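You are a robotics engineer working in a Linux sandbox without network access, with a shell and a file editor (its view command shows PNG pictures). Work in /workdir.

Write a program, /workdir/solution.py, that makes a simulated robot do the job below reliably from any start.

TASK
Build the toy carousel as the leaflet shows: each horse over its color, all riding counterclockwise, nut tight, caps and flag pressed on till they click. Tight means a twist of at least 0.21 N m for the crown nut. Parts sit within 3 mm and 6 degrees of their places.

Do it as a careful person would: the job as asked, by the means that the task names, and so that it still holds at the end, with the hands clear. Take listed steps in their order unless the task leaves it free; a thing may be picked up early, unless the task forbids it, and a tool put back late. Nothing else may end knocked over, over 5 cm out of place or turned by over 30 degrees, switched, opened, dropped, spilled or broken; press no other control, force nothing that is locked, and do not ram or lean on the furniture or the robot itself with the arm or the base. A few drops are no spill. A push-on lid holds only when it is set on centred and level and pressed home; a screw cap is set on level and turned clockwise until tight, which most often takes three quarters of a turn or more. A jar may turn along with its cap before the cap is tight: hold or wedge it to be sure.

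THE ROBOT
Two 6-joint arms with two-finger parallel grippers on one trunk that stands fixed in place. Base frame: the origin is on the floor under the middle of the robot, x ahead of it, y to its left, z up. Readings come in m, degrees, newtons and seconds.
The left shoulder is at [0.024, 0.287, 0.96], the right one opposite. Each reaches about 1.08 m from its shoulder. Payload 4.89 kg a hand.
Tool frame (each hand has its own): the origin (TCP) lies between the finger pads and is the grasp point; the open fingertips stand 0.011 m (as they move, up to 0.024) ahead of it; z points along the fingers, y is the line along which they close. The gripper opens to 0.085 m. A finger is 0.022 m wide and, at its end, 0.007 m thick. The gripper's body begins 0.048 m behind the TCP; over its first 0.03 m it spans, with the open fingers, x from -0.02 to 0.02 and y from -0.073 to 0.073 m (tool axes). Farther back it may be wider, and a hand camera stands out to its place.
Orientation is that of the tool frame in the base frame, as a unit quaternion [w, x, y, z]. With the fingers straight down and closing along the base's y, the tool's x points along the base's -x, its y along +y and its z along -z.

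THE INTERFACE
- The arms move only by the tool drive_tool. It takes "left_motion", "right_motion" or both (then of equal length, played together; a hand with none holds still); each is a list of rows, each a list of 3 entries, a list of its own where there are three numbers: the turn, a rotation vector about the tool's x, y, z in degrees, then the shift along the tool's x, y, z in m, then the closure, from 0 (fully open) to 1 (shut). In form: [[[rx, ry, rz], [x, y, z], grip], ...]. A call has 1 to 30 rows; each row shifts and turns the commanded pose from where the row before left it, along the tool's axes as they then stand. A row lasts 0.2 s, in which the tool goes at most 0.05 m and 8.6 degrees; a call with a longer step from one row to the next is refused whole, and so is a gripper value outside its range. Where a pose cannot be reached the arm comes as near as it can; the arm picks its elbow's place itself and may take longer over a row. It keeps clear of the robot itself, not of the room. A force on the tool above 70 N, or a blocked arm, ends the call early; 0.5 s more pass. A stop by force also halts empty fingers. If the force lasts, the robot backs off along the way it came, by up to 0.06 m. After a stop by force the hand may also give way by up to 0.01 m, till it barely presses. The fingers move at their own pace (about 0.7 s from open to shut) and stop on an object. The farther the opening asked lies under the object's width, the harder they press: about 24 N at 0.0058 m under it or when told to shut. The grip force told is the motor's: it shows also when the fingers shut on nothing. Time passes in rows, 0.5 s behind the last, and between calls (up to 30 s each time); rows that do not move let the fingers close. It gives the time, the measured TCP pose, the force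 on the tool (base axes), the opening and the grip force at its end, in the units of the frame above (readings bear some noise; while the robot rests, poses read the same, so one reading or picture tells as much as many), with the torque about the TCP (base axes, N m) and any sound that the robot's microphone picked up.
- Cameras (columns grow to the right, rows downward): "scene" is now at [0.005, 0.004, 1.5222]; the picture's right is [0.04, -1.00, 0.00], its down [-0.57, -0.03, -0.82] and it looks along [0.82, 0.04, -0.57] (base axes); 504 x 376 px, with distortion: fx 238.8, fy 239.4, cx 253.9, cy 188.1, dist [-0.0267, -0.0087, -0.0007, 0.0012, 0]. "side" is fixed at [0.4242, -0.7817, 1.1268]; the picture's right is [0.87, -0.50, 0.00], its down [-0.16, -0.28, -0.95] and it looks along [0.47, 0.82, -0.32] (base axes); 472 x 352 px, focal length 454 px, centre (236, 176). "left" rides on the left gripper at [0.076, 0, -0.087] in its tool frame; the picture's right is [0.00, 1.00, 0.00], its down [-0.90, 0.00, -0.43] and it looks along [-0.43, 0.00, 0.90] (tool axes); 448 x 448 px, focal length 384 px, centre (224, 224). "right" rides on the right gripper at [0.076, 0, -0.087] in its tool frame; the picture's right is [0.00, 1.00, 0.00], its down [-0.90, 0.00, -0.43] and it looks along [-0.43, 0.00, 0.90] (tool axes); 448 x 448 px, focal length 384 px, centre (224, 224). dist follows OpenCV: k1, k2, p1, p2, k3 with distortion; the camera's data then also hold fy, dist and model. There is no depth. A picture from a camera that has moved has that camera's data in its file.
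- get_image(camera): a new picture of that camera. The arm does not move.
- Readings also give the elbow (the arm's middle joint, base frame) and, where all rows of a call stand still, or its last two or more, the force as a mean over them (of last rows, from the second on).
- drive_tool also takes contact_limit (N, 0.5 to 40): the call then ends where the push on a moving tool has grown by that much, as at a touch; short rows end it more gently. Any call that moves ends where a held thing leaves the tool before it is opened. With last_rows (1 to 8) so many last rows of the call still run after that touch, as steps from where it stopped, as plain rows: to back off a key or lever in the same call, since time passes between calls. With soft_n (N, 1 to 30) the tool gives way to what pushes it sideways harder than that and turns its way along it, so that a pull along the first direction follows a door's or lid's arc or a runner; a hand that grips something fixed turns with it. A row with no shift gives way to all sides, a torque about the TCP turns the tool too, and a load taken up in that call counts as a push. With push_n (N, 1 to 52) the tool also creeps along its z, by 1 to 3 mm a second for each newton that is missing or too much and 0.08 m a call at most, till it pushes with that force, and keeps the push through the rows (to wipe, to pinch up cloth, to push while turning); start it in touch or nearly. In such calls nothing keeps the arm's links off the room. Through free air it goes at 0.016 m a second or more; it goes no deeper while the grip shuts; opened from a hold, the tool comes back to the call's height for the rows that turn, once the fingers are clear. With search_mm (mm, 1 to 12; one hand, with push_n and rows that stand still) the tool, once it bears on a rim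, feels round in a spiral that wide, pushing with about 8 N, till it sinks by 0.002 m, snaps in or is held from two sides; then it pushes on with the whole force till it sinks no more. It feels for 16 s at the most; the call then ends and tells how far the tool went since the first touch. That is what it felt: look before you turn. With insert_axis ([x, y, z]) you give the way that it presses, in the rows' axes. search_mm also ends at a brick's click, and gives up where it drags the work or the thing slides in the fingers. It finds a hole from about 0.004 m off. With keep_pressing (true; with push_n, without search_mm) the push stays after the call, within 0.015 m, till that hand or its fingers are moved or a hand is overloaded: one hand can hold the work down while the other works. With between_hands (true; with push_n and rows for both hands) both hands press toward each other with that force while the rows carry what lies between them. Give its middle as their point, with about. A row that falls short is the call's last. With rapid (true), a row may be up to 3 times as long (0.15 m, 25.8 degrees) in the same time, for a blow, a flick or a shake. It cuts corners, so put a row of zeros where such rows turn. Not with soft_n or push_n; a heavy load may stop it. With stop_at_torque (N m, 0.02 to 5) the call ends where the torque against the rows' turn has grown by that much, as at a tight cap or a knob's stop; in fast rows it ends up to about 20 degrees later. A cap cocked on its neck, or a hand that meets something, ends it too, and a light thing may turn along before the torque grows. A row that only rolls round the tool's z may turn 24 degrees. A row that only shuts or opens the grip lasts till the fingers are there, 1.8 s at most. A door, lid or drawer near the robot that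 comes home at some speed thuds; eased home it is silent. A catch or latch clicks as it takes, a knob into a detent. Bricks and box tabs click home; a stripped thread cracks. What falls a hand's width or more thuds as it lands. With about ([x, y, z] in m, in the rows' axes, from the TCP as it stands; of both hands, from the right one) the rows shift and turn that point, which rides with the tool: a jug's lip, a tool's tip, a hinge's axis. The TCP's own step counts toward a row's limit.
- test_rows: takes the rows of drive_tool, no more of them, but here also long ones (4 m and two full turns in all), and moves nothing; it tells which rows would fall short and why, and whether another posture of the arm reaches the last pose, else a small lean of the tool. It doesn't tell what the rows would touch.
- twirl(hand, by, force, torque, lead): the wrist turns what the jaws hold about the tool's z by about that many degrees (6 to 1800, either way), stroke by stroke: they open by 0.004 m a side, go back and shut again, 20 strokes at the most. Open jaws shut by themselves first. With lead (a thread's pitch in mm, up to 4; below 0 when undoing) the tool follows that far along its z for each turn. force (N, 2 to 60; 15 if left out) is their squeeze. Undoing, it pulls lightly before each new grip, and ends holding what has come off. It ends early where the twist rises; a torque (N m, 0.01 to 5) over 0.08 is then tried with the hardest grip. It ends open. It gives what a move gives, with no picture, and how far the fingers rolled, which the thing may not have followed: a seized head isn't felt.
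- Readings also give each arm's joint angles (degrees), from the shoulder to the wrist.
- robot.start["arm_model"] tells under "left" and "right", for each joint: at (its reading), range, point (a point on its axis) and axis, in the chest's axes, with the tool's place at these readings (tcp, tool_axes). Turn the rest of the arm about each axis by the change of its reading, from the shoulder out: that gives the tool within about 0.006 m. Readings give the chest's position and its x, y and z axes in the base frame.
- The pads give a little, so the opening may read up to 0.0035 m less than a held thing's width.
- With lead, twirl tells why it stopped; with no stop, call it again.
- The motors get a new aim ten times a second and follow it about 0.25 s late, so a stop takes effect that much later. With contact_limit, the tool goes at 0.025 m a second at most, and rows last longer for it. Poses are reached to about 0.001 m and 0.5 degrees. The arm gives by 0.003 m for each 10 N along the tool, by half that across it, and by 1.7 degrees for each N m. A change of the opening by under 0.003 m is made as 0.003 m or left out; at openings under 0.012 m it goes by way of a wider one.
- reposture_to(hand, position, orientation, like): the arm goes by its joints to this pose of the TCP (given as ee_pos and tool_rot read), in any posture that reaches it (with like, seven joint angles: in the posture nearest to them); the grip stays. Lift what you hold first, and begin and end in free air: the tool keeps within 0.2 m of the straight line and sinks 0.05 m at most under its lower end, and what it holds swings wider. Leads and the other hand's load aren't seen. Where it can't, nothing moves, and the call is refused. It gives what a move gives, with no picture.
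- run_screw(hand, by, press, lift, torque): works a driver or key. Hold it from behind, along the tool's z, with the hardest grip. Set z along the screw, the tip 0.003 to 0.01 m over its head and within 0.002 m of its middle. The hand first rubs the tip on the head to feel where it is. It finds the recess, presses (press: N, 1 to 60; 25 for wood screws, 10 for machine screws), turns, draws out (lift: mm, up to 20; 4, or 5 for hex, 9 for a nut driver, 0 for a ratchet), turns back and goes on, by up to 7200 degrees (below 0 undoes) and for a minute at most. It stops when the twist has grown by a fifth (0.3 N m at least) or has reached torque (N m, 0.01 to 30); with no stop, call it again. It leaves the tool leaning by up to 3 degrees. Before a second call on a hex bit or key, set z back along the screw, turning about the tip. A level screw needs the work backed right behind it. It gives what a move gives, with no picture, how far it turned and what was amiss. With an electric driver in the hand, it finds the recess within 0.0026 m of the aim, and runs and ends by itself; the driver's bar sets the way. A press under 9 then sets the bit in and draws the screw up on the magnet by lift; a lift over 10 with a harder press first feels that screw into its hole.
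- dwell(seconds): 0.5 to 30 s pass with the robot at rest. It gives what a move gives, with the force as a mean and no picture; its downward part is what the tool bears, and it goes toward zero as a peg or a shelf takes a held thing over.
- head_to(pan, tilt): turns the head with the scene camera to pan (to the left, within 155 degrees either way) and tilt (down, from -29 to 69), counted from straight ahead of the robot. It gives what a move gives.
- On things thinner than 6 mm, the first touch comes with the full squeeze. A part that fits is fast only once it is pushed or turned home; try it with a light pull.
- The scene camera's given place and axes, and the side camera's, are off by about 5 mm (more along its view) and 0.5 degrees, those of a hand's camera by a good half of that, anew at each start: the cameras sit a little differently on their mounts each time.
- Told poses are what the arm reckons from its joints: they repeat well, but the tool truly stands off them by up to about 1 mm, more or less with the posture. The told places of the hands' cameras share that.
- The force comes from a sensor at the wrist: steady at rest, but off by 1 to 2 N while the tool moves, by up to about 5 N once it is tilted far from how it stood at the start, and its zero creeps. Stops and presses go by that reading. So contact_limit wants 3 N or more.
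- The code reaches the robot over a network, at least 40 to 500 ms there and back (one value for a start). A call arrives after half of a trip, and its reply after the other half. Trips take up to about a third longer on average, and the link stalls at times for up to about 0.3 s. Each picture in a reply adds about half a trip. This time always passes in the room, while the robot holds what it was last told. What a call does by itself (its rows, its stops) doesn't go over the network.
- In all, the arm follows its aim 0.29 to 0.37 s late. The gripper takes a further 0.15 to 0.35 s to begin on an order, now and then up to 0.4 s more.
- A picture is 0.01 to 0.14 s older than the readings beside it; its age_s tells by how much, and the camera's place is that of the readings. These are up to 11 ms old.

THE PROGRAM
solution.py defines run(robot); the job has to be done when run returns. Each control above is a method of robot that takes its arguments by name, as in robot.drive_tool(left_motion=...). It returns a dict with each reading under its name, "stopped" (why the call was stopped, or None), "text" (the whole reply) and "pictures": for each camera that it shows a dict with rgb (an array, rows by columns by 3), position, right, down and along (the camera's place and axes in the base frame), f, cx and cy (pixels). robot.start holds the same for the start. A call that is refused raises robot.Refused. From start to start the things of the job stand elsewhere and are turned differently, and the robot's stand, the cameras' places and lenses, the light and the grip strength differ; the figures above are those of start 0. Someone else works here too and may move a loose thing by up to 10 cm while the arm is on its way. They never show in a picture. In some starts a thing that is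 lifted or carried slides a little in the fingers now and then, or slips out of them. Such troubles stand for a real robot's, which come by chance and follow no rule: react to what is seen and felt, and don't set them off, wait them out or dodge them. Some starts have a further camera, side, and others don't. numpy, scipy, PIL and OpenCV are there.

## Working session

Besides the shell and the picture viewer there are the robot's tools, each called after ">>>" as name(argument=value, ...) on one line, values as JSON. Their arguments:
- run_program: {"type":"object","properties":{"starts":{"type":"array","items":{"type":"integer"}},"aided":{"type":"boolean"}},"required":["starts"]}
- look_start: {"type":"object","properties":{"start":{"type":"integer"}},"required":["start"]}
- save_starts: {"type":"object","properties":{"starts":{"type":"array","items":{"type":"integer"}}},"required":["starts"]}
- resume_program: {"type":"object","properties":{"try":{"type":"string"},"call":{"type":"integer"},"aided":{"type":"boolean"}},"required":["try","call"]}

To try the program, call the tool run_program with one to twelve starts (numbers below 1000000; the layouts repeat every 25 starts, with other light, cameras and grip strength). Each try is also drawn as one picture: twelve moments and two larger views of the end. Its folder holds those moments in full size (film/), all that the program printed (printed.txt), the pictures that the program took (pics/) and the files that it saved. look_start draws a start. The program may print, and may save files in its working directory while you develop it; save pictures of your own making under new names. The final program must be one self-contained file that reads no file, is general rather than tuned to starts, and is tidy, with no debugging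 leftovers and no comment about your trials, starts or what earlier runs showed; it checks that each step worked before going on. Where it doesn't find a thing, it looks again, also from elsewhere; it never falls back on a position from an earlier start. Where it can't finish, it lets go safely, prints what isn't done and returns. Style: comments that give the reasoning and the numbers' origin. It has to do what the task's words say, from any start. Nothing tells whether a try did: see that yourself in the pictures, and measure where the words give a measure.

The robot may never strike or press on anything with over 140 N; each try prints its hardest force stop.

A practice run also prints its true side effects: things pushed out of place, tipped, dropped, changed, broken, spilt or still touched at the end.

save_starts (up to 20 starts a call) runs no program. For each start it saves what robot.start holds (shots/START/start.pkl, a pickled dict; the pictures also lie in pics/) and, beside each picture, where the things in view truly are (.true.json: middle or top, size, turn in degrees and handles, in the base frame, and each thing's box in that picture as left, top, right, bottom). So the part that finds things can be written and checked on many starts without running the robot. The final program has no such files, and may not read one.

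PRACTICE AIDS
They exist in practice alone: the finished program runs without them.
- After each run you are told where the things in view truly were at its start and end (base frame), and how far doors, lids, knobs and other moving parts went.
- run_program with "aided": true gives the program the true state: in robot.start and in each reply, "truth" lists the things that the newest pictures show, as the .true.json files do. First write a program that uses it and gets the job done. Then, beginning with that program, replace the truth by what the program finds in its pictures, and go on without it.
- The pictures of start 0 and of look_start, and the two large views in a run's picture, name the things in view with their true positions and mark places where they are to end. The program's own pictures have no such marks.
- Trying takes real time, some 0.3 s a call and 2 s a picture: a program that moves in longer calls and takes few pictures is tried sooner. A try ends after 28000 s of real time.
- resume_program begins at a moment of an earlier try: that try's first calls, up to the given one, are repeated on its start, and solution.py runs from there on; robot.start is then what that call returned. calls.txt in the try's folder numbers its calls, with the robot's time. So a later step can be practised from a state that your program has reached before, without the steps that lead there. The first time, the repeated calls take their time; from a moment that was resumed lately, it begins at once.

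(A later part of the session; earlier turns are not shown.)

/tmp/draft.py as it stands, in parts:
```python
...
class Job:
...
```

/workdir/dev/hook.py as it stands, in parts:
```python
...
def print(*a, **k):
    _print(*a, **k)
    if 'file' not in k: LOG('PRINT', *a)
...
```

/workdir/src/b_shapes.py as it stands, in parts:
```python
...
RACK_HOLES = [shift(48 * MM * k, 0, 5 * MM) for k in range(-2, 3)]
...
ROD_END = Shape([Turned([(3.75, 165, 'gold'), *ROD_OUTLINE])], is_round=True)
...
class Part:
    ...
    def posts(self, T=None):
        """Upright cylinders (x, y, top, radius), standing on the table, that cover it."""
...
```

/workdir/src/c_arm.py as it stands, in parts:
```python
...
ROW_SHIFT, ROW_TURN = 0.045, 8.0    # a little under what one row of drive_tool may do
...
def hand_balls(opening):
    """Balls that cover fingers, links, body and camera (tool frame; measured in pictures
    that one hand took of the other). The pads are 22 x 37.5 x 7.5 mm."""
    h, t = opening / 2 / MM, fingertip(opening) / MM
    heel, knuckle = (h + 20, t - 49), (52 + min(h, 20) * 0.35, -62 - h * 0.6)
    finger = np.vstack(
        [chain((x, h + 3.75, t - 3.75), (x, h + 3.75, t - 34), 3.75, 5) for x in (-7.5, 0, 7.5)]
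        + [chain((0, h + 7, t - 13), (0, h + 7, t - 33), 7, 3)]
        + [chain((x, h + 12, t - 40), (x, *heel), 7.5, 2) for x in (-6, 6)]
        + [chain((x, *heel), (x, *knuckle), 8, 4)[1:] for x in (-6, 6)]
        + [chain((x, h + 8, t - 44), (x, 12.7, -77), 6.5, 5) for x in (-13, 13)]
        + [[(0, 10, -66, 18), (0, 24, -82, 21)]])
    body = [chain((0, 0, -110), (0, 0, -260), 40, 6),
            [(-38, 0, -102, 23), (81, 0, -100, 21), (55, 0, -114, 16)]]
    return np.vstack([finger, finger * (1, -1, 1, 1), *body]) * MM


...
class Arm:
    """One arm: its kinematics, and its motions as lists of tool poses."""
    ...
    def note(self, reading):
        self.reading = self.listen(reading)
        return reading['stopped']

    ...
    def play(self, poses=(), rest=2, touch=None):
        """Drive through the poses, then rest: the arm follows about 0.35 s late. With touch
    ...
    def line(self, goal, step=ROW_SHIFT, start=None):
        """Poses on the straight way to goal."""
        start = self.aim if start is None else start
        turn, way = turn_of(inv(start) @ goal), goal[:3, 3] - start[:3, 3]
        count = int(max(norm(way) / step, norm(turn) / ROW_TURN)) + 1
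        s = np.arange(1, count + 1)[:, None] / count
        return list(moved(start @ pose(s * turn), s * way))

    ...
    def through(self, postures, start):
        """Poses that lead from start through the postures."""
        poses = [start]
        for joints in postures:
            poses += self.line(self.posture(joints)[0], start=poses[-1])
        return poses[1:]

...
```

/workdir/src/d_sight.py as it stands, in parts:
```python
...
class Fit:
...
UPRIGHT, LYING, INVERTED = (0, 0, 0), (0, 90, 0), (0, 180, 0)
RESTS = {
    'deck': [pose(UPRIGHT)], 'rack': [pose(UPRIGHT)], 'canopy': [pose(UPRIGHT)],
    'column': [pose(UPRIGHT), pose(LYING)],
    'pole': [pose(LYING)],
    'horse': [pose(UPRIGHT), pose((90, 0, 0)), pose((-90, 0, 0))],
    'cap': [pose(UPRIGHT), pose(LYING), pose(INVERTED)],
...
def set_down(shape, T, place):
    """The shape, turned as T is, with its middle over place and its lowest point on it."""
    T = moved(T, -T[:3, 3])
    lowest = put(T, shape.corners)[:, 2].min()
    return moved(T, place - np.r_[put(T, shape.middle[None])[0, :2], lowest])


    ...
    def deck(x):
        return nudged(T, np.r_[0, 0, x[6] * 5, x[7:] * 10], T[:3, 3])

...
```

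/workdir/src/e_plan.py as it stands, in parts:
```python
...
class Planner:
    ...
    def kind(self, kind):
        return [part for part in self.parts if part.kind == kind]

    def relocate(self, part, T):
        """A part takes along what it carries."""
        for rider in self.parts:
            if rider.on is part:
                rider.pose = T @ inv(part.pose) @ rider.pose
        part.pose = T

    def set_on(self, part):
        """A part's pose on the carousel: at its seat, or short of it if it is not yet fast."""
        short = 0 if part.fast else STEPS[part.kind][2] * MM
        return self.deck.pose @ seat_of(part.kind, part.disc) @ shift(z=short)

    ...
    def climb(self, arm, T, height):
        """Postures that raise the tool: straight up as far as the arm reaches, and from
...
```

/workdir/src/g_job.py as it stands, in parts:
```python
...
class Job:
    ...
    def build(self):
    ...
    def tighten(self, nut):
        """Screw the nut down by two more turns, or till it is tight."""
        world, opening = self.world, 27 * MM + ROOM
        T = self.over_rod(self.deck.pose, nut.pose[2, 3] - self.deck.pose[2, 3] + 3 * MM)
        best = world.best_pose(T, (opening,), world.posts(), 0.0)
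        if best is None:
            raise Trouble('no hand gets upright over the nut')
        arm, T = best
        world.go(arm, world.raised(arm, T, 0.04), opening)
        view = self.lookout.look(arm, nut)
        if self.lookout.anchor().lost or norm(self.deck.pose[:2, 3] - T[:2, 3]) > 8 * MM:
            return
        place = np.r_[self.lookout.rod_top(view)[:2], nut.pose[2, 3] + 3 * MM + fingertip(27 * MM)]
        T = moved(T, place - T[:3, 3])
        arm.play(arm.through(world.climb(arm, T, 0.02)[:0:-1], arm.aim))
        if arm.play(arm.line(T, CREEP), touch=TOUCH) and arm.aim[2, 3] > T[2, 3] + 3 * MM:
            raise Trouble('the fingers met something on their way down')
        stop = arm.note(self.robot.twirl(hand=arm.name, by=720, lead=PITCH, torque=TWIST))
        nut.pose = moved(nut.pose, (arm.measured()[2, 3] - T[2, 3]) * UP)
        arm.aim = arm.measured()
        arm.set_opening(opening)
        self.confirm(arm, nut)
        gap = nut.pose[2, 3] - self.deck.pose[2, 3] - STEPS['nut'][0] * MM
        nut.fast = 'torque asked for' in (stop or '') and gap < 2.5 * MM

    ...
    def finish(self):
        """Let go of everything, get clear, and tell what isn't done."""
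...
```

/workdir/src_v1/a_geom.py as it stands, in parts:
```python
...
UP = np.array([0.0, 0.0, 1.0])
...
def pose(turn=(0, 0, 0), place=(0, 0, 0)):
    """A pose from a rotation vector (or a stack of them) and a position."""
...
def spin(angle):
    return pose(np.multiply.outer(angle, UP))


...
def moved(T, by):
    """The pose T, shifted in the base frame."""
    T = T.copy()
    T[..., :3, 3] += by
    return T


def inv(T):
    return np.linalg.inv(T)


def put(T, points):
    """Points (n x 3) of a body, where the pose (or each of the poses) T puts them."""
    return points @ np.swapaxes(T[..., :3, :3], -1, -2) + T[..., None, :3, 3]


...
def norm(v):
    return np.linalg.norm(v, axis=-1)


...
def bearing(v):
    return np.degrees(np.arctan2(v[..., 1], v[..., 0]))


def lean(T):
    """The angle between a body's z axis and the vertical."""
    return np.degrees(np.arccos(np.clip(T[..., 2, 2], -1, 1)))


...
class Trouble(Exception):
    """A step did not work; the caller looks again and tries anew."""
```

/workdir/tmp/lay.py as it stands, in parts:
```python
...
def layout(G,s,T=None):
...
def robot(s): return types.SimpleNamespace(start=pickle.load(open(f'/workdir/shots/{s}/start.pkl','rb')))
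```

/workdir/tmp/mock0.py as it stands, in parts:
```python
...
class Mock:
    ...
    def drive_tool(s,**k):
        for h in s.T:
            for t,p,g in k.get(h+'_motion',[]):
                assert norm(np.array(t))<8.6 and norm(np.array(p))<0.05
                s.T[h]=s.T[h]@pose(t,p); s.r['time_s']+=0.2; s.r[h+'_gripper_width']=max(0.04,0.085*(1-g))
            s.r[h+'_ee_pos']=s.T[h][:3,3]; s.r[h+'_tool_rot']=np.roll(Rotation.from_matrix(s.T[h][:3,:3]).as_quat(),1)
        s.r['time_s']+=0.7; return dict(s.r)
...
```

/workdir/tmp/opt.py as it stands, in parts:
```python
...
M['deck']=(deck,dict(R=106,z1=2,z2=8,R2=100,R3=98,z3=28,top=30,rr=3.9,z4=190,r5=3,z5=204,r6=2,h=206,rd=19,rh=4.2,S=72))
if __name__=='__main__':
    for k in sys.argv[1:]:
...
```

```bash
cd /workdir/tmp; cat > mock.py <<'E'
"""planning-only mock: python mock.py mode first last   (mode: plain | moved | drop:<kind>)"""
import sys,io,contextlib
from dat import *
class Refused(Exception): pass
class Fake:
    Refused=Refused
    def __init__(s,n):
        s.start=lay.robot(n).start; s.r={k:v for k,v in s.start.items() if k!='pictures'}; s.r.update(text='',stopped=None); s.T={h:Arm(s,h).aim for h in('left','right')}; s.block=0; s.t=0
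    def drive_tool(s,**k):
        for h in s.T:
            for t,p,g in k.get(h+'_motion',[]):
                assert norm(np.array(t))<8.6 and norm(np.array(p))<0.05,(t,p)
                s.T[h]=s.T[h]@pose(t,p); s.t+=0.2; s.r[h+'_gripper_width']=max(s.block,0.085*(1-g))
            s.r[h+'_ee_pos']=s.T[h][:3,3]; s.r[h+'_tool_rot']=np.roll(Rotation.from_matrix(s.T[h][:3,:3]).as_quat(),1)
        s.t+=0.9; return dict(s.r)
    def dwell(s,seconds): return s.r
    def twirl(s,**k): return dict(s.r,stopped='torque asked for')
def free(w,p,T,gap=0.012):
    P=w.posts(p); q=p.posts(T)
    return (norm(q[:,None,:2]-P[:,:2])-q[:,None,3]-P[:,3]).min()>gap and 0.57<T[0,3]<1.05 and abs(T[1,3])<0.5
def trial(n,mode,seed=0,verbose=False):
    rng=np.random.default_rng(n*100+seed); r=Fake(n); j=Job(r); w=j.world; lo=j.lookout; log=[]
    src=lay.layout(globals(),n); w.bare[(w.cells[...,0]>0.56)&(w.cells[...,0]<1.05)&(abs(w.cells[...,1])<0.55)]=True
    hs=[p for p in src if p.kind=='horse']; rng.shuffle(hs)
    for p in w.parts:
        c=[q for q in (hs if p.kind=='horse' else src) if q.kind==p.kind]
        if c: p.pose=c[0].pose; p.lost=False; (hs if p.kind=='horse' else src).remove(c[0])
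    for p,hole in zip(w.kind('pole'),RACK_HOLES): p.pose,p.on,p.lost=w.rack.pose@hole,w.rack,False
    def scatter(p,rests,around=None,reach=0.12):
        for _ in range(2000):
            xy=rng.uniform((0.58,-0.4),(1.0,0.4)) if around is None else around+rng.uniform(-reach,reach,2)
            T=set_down(p.shape,spin(rng.uniform(0,360))@rests[rng.integers(len(rests))],np.r_[xy,w.table])
            if free(w,p,T,0.025 if around is None else 0.004): p.pose=T; p.lost=False; return
    for p in w.parts:
        if p.pose is None: scatter(p,RESTS[p.kind][:5 if p.kind=='flag' else 1])
    if mode=='moved':
        for _ in range(500):
            a=rng.uniform(0,6.3); T=moved(w.deck.pose,np.r_[np.cos(a),np.sin(a),0]*rng.uniform(0.06,0.1))
            if free(w,w.deck,T,0.005) and T[0,3]<0.9: w.deck.pose=T; break
    lo.survey=lambda:None
    def look(arm,*c):
        if arm.load: w.relocate(arm.load,arm.aim@arm.grasp)
        return types.SimpleNamespace(tool=arm.aim,fits={})
    lo.look=look; lo.rod_top=lambda v:put(w.deck.pose,ROD_END.height*UP[None])[0]
    def find(p):
        if p.kind=='pole': p.pose=set_down(p.shape,pose(LYING),np.r_[p.pose[:2,3],w.table])
        p.lost=p.fallen=False
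    lo.find=find
    def lower(arm,seat,entry,tool): arm.play(arm.line(seat@inv(arm.grasp))); return True
    j.lower=lower
    def push(arm,p,most,travel):
        if most>30 or mode=='press' and 0: r.r['text']='heard snap'; arm.note(r.r); r.r['text']=''; p.fast=True
    j.push=push
    on=Arm.nudge
    for a in w.arms: a.nudge=(lambda a:lambda by,step=ROW_SHIFT,touch=None:on(a,by,step) or bool(touch))(a)
    orf=j.reach_for
    def reach_for(m):
        r.block=0; orf(m); r.block=m.width
        log.append('%s%s:%s%.0f'%(m.part.kind[:3],'~'*m.is_relay,m.arm.name[0],m.cost))
    j.reach_for=reach_for
    ot=j.tighten
    def tighten(nut): ot(nut); nut.fast=True; nut.pose=w.set_on(nut)
    j.tighten=tighten
    oi=j.insert; state=dict(k=rng.integers(len(w.kind(mode[5:]))) if mode.startswith('drop') else -1)
    def insert(arm,to):
        p=arm.load
        if mode=='drop:'+p.kind:
            state['k']-=1
            if state['k']==-1:
                arm.load=None; s=rng.uniform(); scatter(p,RESTS[p.kind],(1-s)*arm.origin[0][:2,3]+s*to[:2,3]); p.disc=None
                arm.play(arm.through(w.climb(arm,arm.aim,0.12)[1:],arm.aim))
                log.append('DROP(%.2f,%.2f,l%.0f,h%.0f)'%(*p.pose[:2,3],lean(p.pose),bearing(p.pose[:2,2 if 45<lean(p.pose)<135 else 0]))); raise Trouble('dropped')
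        oi(arm,to)
    j.insert=insert
    d0=w.deck.pose[:2,3].copy(); out=io.StringIO(); t=time.process_time(); ok=True
    with contextlib.redirect_stdout(out):
        try: j.build()
        except Trouble as e: ok=False
        j.finish()
    tr=[l for l in dict.fromkeys(out.getvalue().split('\n')) if l.startswith('Trouble') and 'dropped' not in l]
    odd=[l for l in log if '~' in l or 'DROP' in l or 'dec' in l or int(l.split(':')[1][1:])>9]
    if verbose or not ok or tr or mode!='plain' and 0: print(n,seed,'OK ' if ok else 'FAIL','deck',d0,'->',w.deck.pose[:2,3]-d0,'t%.0f cpu%.0f'%(r.t,time.process_time()-t),' '.join(odd),tr,flush=True)
    return ok,j
if __name__=='__main__':
    mode=sys.argv[1]; res=[trial(n%25,mode,n//25,len(sys.argv)>4)[0] for n in range(int(sys.argv[2]),int(sys.argv[3]))]; print(mode,sum(res),'of',len(res))
E
export OMP_NUM_THREADS=1; (timeout 560 python mock.py plain 0 13 v > m1.txt 2>&1 &) ; sleep 2; timeout 560 python mock.py plain 13 25 v > m2.txt 2>&1; sleep 20; cat m1.txt m2.txt | cut -c1-260
```

```text
Still running in the background as job /tmp/bash_jobs.1000/4e26309fc006 (pid 4041).
```

```bash
cd /workdir/tmp; cat m1.txt m2.txt | cut -c1-260; ps aux | grep mock.py | head -4
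```

```text
0 0 FAIL deck [0.8  0.08] -> [0. 0.] t585 cpu188  ['Trouble: no way was found to bring a flag to its place']
1 0 OK  deck [0.79 0.06] -> [0. 0.] t680 cpu38 hor~:r9 fla~:r15 []
2 0 FAIL deck [0.85 0.04] -> [0. 0.] t619 cpu198 hor~:r6 ['Trouble: no way was found to bring a flag to its place']
3 0 OK  deck [0.81 0.09] -> [0. 0.] t659 cpu35 hor~:r6 fla~:r16 []
13 0 FAIL deck [ 0.87 -0.04] -> [-0.02 -0.  ] t604 cpu194 dec:r0 hor:l11 ['Trouble: no way was found to bring a flag to its place']
14 0 OK  deck [0.84 0.1 ] -> [0. 0.] t682 cpu31 nut~:r18 fla~:l16 []
15 0 OK  deck [ 0.86 -0.06] -> [0. 0.] t613 cpu39 fla~:l16 []
16 0 OK  deck [0.79 0.06] -> [0. 0.] t648 cpu24 fla~:r15 []
17 0 OK  deck [ 0.78 -0.07] -> [0. 0.] t638 cpu35 fla~:l16 []
18 0 OK  deck [0.82 0.08] -> [0. 0.] t658 cpu28 fla~:r16 []
19 0 FAIL deck [0.82 0.05] -> [0. 0.] t585 cpu203 hor~:r6 ['Trouble: no way was found to bring a flag to its place']
agent     4073  0.0  0.0   4320  2628 ?        S    18:19   0:00 grep mock.py
```

```bash
cd /workdir; ls; wc -l src/*; cat /tmp/bash_jobs.1000/4e26309fc006/stdout | tail -60
```

```text
build.sh
dev
dev.sh
f.sh
pics
runs
shots
solution.py
src
src_v0
src_v1
start0
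tmp
   105 src/a_geom.py
   292 src/b_shapes.py
   211 src/c_arm.py
   355 src/d_sight.py
   279 src/e_plan.py
   301 src/f_look.py
   473 src/g_job.py
  2016 total
0 0 FAIL deck [0.8  0.08] -> [0. 0.] t585 cpu188  ['Trouble: no way was found to bring a flag to its place']
1 0 OK  deck [0.79 0.06] -> [0. 0.] t680 cpu38 hor~:r9 fla~:r15 []
2 0 FAIL deck [0.85 0.04] -> [0. 0.] t619 cpu198 hor~:r6 ['Trouble: no way was found to bring a flag to its place']
3 0 OK  deck [0.81 0.09] -> [0. 0.] t659 cpu35 hor~:r6 fla~:r16 []
13 0 FAIL deck [ 0.87 -0.04] -> [-0.02 -0.  ] t604 cpu194 dec:r0 hor:l11 ['Trouble: no way was found to bring a flag to its place']
14 0 OK  deck [0.84 0.1 ] -> [0. 0.] t682 cpu31 nut~:r18 fla~:l16 []
15 0 OK  deck [ 0.86 -0.06] -> [0. 0.] t613 cpu39 fla~:l16 []
16 0 OK  deck [0.79 0.06] -> [0. 0.] t648 cpu24 fla~:r15 []
17 0 OK  deck [ 0.78 -0.07] -> [0. 0.] t638 cpu35 fla~:l16 []
18 0 OK  deck [0.82 0.08] -> [0. 0.] t658 cpu28 fla~:r16 []
19 0 FAIL deck [0.82 0.05] -> [0. 0.] t585 cpu203 hor~:r6 ['Trouble: no way was found to bring a flag to its place']
```

```bash
cd /workdir; cat src/a_geom.py src/b_shapes.py
```

```text
from functools import cached_property

import cv2
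import numpy as np
from scipy.ndimage import gaussian_filter1d
from scipy.spatial.transform import Rotation

MM = 1e-3
UP = np.array([0.0, 0.0, 1.0])


# ---------------------------------------------------------------------------------------
# Poses are 4 x 4 matrices (or stacks of them), lengths metres, angles degrees.
# ---------------------------------------------------------------------------------------

def pose(turn=(0, 0, 0), place=(0, 0, 0)):
    """A pose from a rotation vector (or a stack of them) and a position."""
    turn, place = np.broadcast_arrays(np.asarray(turn, float), np.asarray(place, float))
    T = np.zeros(turn.shape[:-1] + (4, 4))
    R = Rotation.from_rotvec(np.radians(turn).reshape(-1, 3)).as_matrix()
    T[..., :3, :3] = R.reshape(turn.shape + (3,))
    T[..., :3, 3] = place
    T[..., 3, 3] = 1
    return T


def shift(x=0.0, y=0.0, z=0.0):
    return pose(place=(x, y, z))


def spin(angle):
    return pose(np.multiply.outer(angle, UP))


def pitch(angle):
    return pose(np.multiply.outer(angle, (0, 1, 0)))


def moved(T, by):
    """The pose T, shifted in the base frame."""
    T = T.copy()
    T[..., :3, 3] += by
    return T


def inv(T):
    return np.linalg.inv(T)


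def put(T, points):
    """Points (n x 3) of a body, where the pose (or each of the poses) T puts them."""
    return points @ np.swapaxes(T[..., :3, :3], -1, -2) + T[..., None, :3, 3]


def turn_of(T):
    return Rotation.from_matrix(T[..., :3, :3]).as_rotvec(degrees=True)


def norm(v):
    return np.linalg.norm(v, axis=-1)


def unit(v):
    return v / np.maximum(norm(v)[..., None], 1e-12)


def wrap(angle):
    return (angle + 180) % 360 - 180


def bearing(v):
    return np.degrees(np.arctan2(v[..., 1], v[..., 0]))


def lean(T):
    """The angle between a body's z axis and the vertical."""
    return np.degrees(np.arccos(np.clip(T[..., 2, 2], -1, 1)))


def stood_up(T):
    """The nearest pose to T whose z axis is vertical."""
    axis = unit(np.cross(T[:3, 2], UP)) if T[2, 2] > -0.9999 else T[:3, 0]
    return pose(axis * lean(T), T[:3, 3]) @ moved(T, -T[:3, 3])


def grid(low, high, step):
    return np.stack(np.meshgrid(*(np.arange(a, b, step) for a, b in zip(low, high))), -1)


def chain(a, b, radius, count):
    """Balls (x, y, z, radius) in a row from a to b."""
    return np.c_[np.linspace(a, b, count), np.full(count, radius)]


# The tool with its fingers straight down, closing along the base's y.
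DOWN = pitch(180)


def tool_at(place, heading=0.0, tilt=0.0):
    """The tool at a place; its fingers swing by tilt from straight down toward heading."""
    return moved(spin(heading) @ pitch(-np.asarray(tilt)) @ DOWN, place)


class Trouble(Exception):
    """A step did not work; the caller looks again and tries anew."""


# ---------------------------------------------------------------------------------------
# The kit. All figures here are millimetres, measured on the parts with the hand cameras.
# A part's frame has its origin under the middle of its bore and z up along the bore.
# ---------------------------------------------------------------------------------------

class Turned:
    """A solid of revolution. Each (r, z, colour) starts a stretch of its outline, which
    runs outward along the bottom, up the side and inward along the top."""

    def __init__(self, outline, at=(0, 0, 0)):
        self.rz = np.array([p[:2] for p in outline], float) * MM
        self.colours = [p[2] for p in outline[:-1]]
        self.at = np.array(at, float) * MM

    def hits(self, eye, rays):
        """For each ray from eye: how far it goes to each stretch (inf where it misses)."""
        eye = eye - self.at
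        (r0, z0), (dr, dz) = self.rz[:-1].T, np.diff(self.rz, axis=0).T
        flat, climb = rays[:, :2], rays[:, 2:]
        a, b, c = (flat ** 2).sum(1)[:, None], (flat @ eye[:2])[:, None], eye[:2] @ eye[:2]
        # On a cone's face, dz * radius equals u + v * distance: a quadratic.
        u, v = r0 * dz + dr * (eye[2] - z0), dr * climb
        root = dz ** 2 * (b * b - a * c) + a * u * u - 2 * b * u * v + c * v * v
        far = np.full(root.shape, np.inf)
        with np.errstate(all='ignore'):
            for sign in (1, -1):
                t = (u * v - dz ** 2 * b + sign * dz * np.sqrt(root)) / (dz ** 2 * a - v * v)
                r, z = np.sqrt(a * t * t + 2 * b * t + c) - r0, eye[2] + t * climb - z0
                along = (r * dr + z * dz) / (dr ** 2 + dz ** 2)
                on = (t > 0) & (along >= 0) & (along <= 1) & (abs(r * dz - z * dr) < 1e-9)
                far = np.where(on & (t < far), t, far)
        return far

    def edges(self, eye, spacing):
        """Points on the lines that may show as edges from eye, with their directions."""
        eye = eye - self.at
        step = np.diff(self.rz, axis=0)
        out = unit(step[:, ::-1] * (1, -1))
        reach, toward = norm(eye[:2]), np.arctan2(eye[1], eye[0])
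        points, directions = [], []
        for i, (r, z) in enumerate(self.rz):
            if r == 0:
                continue
            count = int(np.clip(2 * np.pi * r / spacing, 12, 120))
            a = np.arange(count) * 2 * np.pi / count
            sides = [k for k in (i - 1, i) if 0 <= k < len(step)]
            faces = [out[k, 0] * (reach * np.cos(a - toward) - r) + out[k, 1] * (eye[2] - z) > 0
                     for k in sides]
            plain = len(sides) == 2 and self.colours[i - 1] == self.colours[i]
            a = a[faces[0] ^ faces[1] if plain else faces[0] | faces[-1]]
            points.append(np.c_[r * np.cos(a), r * np.sin(a), z + 0 * a])
            directions.append(np.c_[-np.sin(a), np.cos(a), 0 * a])
        for (r, z), (dr, dz), (nr, nz) in zip(self.rz, step, out):
            cosine = (r * nr - nz * (eye[2] - z)) / (nr * reach) if nr > 0.01 else 2
            if abs(cosine) < 1:
                count = int(np.hypot(dr, dz) / spacing) + 1
                s = (np.arange(count)[:, None] + 0.5) / count
                for a in (toward + np.arccos(cosine), toward - np.arccos(cosine)):
                    way = np.array([dr * np.cos(a), dr * np.sin(a), dz])
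                    points.append((r * np.cos(a), r * np.sin(a), z) + s * way)
                    directions.append(unit(way) + 0 * s)
        return np.vstack(points) + self.at, np.vstack(directions)

    def corners(self):
        a = np.radians(np.arange(0, 360, 22.5))
        return np.vstack([np.c_[r * np.cos(a), r * np.sin(a), z + 0 * a]
                          for r, z in self.rz if r > 0]) + self.at


class Plate:
    """An outline in x and z, drawn out between two values of y."""

    def __init__(self, outline, y, colour):
        self.xz = np.array(outline, float) * MM
        self.y = np.array(y, float) * MM
        self.colours = [colour]

    def hits(self, eye, rays):
        start, step = self.xz - eye[::2], np.roll(self.xz, -1, 0) - self.xz
        x, y, z = rays.T[:, :, None]
        with np.errstate(all='ignore'):
            # Seen along y, a ray crosses the outline at t. Between the two faces it is
            # inside after an odd number of crossings (counted from its far end).
            across = x * step[:, 1] - z * step[:, 0]
            t = (start[:, 0] * step[:, 1] - start[:, 1] * step[:, 0]) / across
            along = (start[:, 0] * z - start[:, 1] * x) / across
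            first, last = np.sort((self.y - eye[1]) / y, axis=1).T[:, :, None]
            first = np.maximum(first, 0)
            crossed = (along >= 0) & (along < 1) & (t > first)
            far = np.where(crossed, t, np.inf).min(1, keepdims=True)
            far = np.where(crossed.sum(1, keepdims=True) % 2, first, far)
        return np.where(far < last, far, np.inf)

    def edges(self, eye, spacing):
        front, back = self.corners().reshape(2, -1, 3)
        starts = np.vstack([front, back, front])
        steps = np.vstack([np.roll(front, -1, 0), np.roll(back, -1, 0), back]) - starts
        counts = (norm(steps) / spacing).astype(int) + 1
        line = np.repeat(np.arange(len(steps)), counts)
        s = np.concatenate([(np.arange(n) + 0.5) / n for n in counts])
        return starts[line] + s[:, None] * steps[line], unit(steps)[line]

    def corners(self):
        return np.vstack([np.insert(self.xz, 1, y, axis=1) for y in self.y])


def box(x, y, z, colour):
    return Plate([(x[0], z[0]), (x[1], z[0]), (x[1], z[1]), (x[0], z[1])], y, colour)


class Shape:
    """Solids for the cameras, and balls that cover them for keeping clear. The heart is the
    height of the patch of colour that it is found by, if that isn't at its middle."""

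    def __init__(self, solids, balls=None, is_round=False, heart=None):
        self.solids, self.is_round = solids, is_round
        self.balls = None if balls is None else np.vstack(balls) * MM
        self.corners = np.vstack([s.corners() for s in solids])
        self.middle = (self.corners.min(0) + self.corners.max(0)) / 2
        self.heart = self.middle if heart is None else heart * MM * UP
        self.radius = norm(self.corners - self.middle).max() * 1.03
        self.height = self.corners[:, 2].max()
        self.colours = [c for s in solids for c in s.colours]


def ring_of_balls(r, z, radius, count):
    a = np.arange(count) * 2 * np.pi / count
    return np.c_[r * np.cos(a), r * np.sin(a), z + 0 * a, radius + 0 * a]


# The discs in their order round the deck, counterclockwise from the deck's -y.
COLOURS = ('pink', 'blue', 'yellow', 'green', 'white')
SEATS = {c: spin(72 * k - 90) @ shift(72 * MM) for k, c in enumerate(COLOURS)}
RACK_HOLES = [shift(48 * MM * k, 0, 5 * MM) for k in range(-2, 3)]
DECK_TOP = 30 * MM
ROD_OUTLINE = [(3.75, 189, 'gold'), (2.9, 189, 'gold'), (2.9, 204, 'gold'), (2.1, 206, 'gold'),
               (0, 206, None)]

# The leaflet's steps in their order. For each kind of part: the height of its seat, how far
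# above the seat it first meets its pin or hole, and how far above it stops when it is only
# set on (caps and flag are then pressed home, the nut is screwed down).
STEPS = {
    'column': (30, 176, 0),
    'pole': (10, 20, 0),
    'horse': (44, 54.5, 0),
    'cap': (109, 9.5, 2),
    'canopy': (124, 71, 0),
    'nut': (179.4, 26.6, 7.5),
    'flag': (192, 14, 3),
}


def seat_of(kind, disc):
    """A part's place in the deck's frame, over a disc or (None) on the rod. A quarter turn
    from the outward direction makes a horse ride counterclockwise."""
    return shift(z=STEPS[kind][0] * MM) @ (SEATS[disc] @ spin(90) if disc else shift())


DECK = Shape(
    [Turned([(105.6, 0, 'red'), (105.6, 8, 'red'), (103.6, 10, 'red'), (100, 10, 'wood'),
             (100, 28.3, 'wood'), (98.2, 30, 'wood'), (3.75, 30, 'gold'), *ROD_OUTLINE])]
    + [Turned([(18.9, 0, c), (4.05, 0, 'dark'), (0, 0, None)], SEATS[c][:3, 3] / MM + 30.2 * UP)
       for c in COLOURS],
    [ring_of_balls(90, 16, 16, 24)], is_round=True, heart=28)
ROD_END = Shape([Turned([(3.75, 165, 'gold'), *ROD_OUTLINE])], is_round=True)
RACK = Shape(
    [box((-115, 115), (-22, 22), (0, 23.8), 'wood')]
    + [Turned([(4.85, 0, 'dark'), (0, 0, None)], (48 * k, 0, 23.9)) for k in range(-2, 3)],
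    [chain((-104, y, 12), (104, y, 12), 12, 15) for y in (-11, 11)])
COLUMN = Shape(
    [Turned([(0, 0, 'dark'), (4.4, 0, 'cream'), (18.3, 0, 'cream'), (19.1, 0.8, 'cream'),
             (19.1, 7.5, 'red'), (19.1, 16, 'cream'), (19.1, 47.6, 'red'), (19.1, 56, 'cream'),
             (19.1, 87.7, 'red'), (19.1, 96.3, 'cream'), (19.1, 104.2, 'cream'),
             (18.3, 105, 'cream'), (4.4, 105, 'dark'), (0, 105, None)])],
    [chain((0, 0, 19), (0, 0, 86), 19, 6)], is_round=True)
POLE = Shape(
    [Turned([(0, 0, 'gold'), (3.8, 0, 'gold'), (3.8, 41, 'gold'), (7.15, 41, 'gold'),
             (7.15, 53.2, 'gold'), (3.8, 53.2, 'gold'), (3.8, 104.4, 'gold'),
             (2.5, 108.5, 'gold'), (0, 108.5, None)])],
    [chain((0, 0, 4), (0, 0, 105), 4, 18), chain((0, 0, 45), (0, 0, 49), 7.2, 2)],
    is_round=True)
CAP = Shape(
    [Turned([(0, 0, 'dark'), (4, 0, 'red'), (8.6, 0, 'red'), (8.85, 12, 'red'),
             (8.35, 13.8, 'red'), (6.4, 15.7, 'red'), (3.75, 16.5, 'red'), (0, 16.5, None)])],
    [[(0, 0, 8.3, 8.9)]], is_round=True)
CANOPY = Shape(
    [Turned([(104.4, 0, 'stripes'), (104.4, 13.4, 'stripes'), (60, 25.6, 'stripes'),
             (14.85, 41.4, 'blue'), (14.85, 55.4, 'blue'), (4.4, 55.4, 'dark'), (0, 55.4, None)])],
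    [ring_of_balls(97, 8, 8, 40), ring_of_balls(60, 14, 12, 16), [(0, 0, 41, 15)]],
    is_round=True, heart=50)
NUT = Shape(
    [Turned([(0, 0, 'dark'), (4.05, 0, 'gold'), (10, 0, 'gold'), (10, 2.5, 'gold'),
             (13.5, 2.5, 'gold'), (13.5, 12.6, 'gold'), (4.05, 12.6, 'dark'), (0, 12.6, None)])],
    [ring_of_balls(7.5, 6.3, 6.3, 8)], is_round=True)
FLAG = Shape(
    [Turned([(0, 0, 'dark'), (3.1, 0, 'blue'), (9.5, 0, 'blue'), (9.5, 12.7, 'blue'),
             (8.3, 14.8, 'blue'), (5.3, 16.6, 'blue'), (1.05, 16.6, 'gold'),
             (1.05, 43.3, 'gold'), (0, 43.3, None)]),
     Plate([(0.5, 27.3), (25.8, 34.8), (0.5, 41.7)], (-0.4, 0.4), 'gold')],
    [[(0, 0, 8.5, 9.5)], chain((0, 0, 20), (0, 0, 42), 2, 7), chain((4, 0, 31), (24, 0, 35), 2, 5),
     chain((4, 0, 39), (18, 0, 36), 2, 4)], heart=9)


def horse_shape(colour):
    """The horse looks along its x axis."""
    body = [(-28.6, 0), (-20.2, 0), (-16.9, 12), (-10.9, 20), (11.3, 20), (16.3, 11.8), (18.5, 0),
            (26.8, 0), (24.8, 15.3), (26.7, 32.3), (24.5, 43.3), (26.4, 45.2), (34.8, 42.5),
            (37.1, 46.3), (37.5, 48.8), (25.1, 59.6), (22.2, 65.3), (19.2, 59.3), (13.1, 53.1),
            (8.4, 39.3), (-17.9, 39.3), (-20.7, 38.4), (-26.2, 32.4), (-24.4, 15.7)]
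    tail = [(-24.1, 35.6), (-31, 36.1), (-33.7, 34.3), (-36.5, 26.4), (-33.8, 15), (-29.7, 28.5)]
    mane = [(8.6, 41.3), (6.8, 43.4), (10, 54.2), (15.2, 60.8), (19.6, 60.7), (12.8, 53.4)]
    return Shape(
        [Plate(body, (-7.85, 7.85), colour), Plate(tail, (-3.45, 3.45), 'brown'),
         Plate(mane, (-3.45, 3.45), 'brown'), box((-9.9, 8.1), (-8, 8), (26.5, 38.8), 'gold'),
         Turned([(4.7, 0, 'dark'), (0, 0, None)], (0, 0, 39.4))],
        [chain((-28, 0, 30), (20, 0, 32), 8, 7), chain((16, 0, 48), (22, 0, 57), 8, 2),
         [(31, 0, 49, 8)], chain((-23, 0, 8), (-19, 0, 19), 8, 2),
         chain((22, 0, 8), (19, 0, 19), 8, 2)])


class Part:
    """One thing on the table, with what is known of it."""

    def __init__(self, kind, shape, colour, name=None):
        self.kind, self.shape, self.colour, self.name = kind, shape, colour, name or kind
        self.pose = None        # where it was last seen
        self.lost = True        # it isn't there, or hasn't been seen yet
        self.fallen = False     # it may lie in any way
        self.on = None          # the rack or the deck, if that carries it
        self.disc = None        # the colour that it stands over, or is on its way to
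        self.fast = False       # it has clicked, or is tight
        self.clicks = 0         # how many clicks had been heard before it was put on
        self.tries = 0          # how often it was pressed or turned since then,
        self.nudges = 0         # and how often it was set right

    def middle(self):
        return put(self.pose, self.shape.middle[None])[0]

    def posts(self, T=None):
        """Upright cylinders (x, y, top, radius), standing on the table, that cover it."""
        T = self.pose if T is None else T
        if self.shape.is_round and lean(T) < 8:
            rz = self.shape.solids[0].rz
            rz = np.vstack([np.linspace(a, b, 2 + int(min(abs(b - a)) / (2 * MM)))
                            for a, b in zip(rz, rz[1:])])
            rz = np.unique(rz, axis=0)
            rz = rz[(rz[:, None] <= rz).all(2).sum(1) == 1]
            return np.c_[put(T, rz[:, 1:] * UP), rz[:, 0]]
        balls = self.shape.balls
        return np.c_[put(T, balls[:, :3]) + balls[:, 3:] * UP, balls[:, 3]]


def make_kit():
    """All parts, the big ones first: once found, they aren't mistaken for smaller ones."""
    return ([Part('deck', DECK, 'wood'), Part('canopy', CANOPY, 'blue'), Part('rack', RACK, 'wood'),
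             Part('column', COLUMN, 'cream')]
            + [Part('horse', horse_shape(c), c, c + ' horse') for c in COLOURS]
            + [Part('pole', POLE, 'gold') for _ in COLOURS]
            + [Part('flag', FLAG, 'blue'), Part('nut', NUT, 'gold')]
            + [Part('cap', CAP, 'red') for _ in COLOURS])


def trace(start, rays, bodies):
    """The colour that each ray meets first on the bodies, given as (shape, pose), and how far
    it goes till then."""
    colour, distance = np.full(len(rays), '', 'U8'), np.full(len(rays), np.inf)
    for shape, T in bodies:
        eye, local = (start - T[:3, 3]) @ T[:3, :3], rays @ T[:3, :3]
        to_middle = shape.middle - eye
        near = np.flatnonzero(to_middle @ to_middle - (local @ to_middle) ** 2 < shape.radius ** 2)
        if len(near):
            far = np.hstack([solid.hits(eye, local[near]) for solid in shape.solids])
            nearer = far.min(1) < distance[near]
            near, far = near[nearer], far[nearer]
            distance[near], colour[near] = far.min(1), np.array(shape.colours)[far.argmin(1)]
    return colour, distance


def clearance(centres, radii, posts):
    """The least gap between a set of balls (... x n x 3) and the posts. As the posts reach
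    down to the table, what is clear in one pose is also clear anywhere straight above it."""
    gap = np.full(centres.shape[:-1], 0.1)
    for x, y, top, radius in posts:
        above = centres[..., 2] - top
        near = above < radii + 0.03
        aside = np.hypot(centres[..., 0][near] - x, centres[..., 1][near] - y) - radius
        above = above[near]
        away = np.where(above > 0, np.hypot(np.maximum(aside, 0), above), aside)
        gap[near] = np.minimum(gap[near], away)
    return (gap - radii).min(-1)
```

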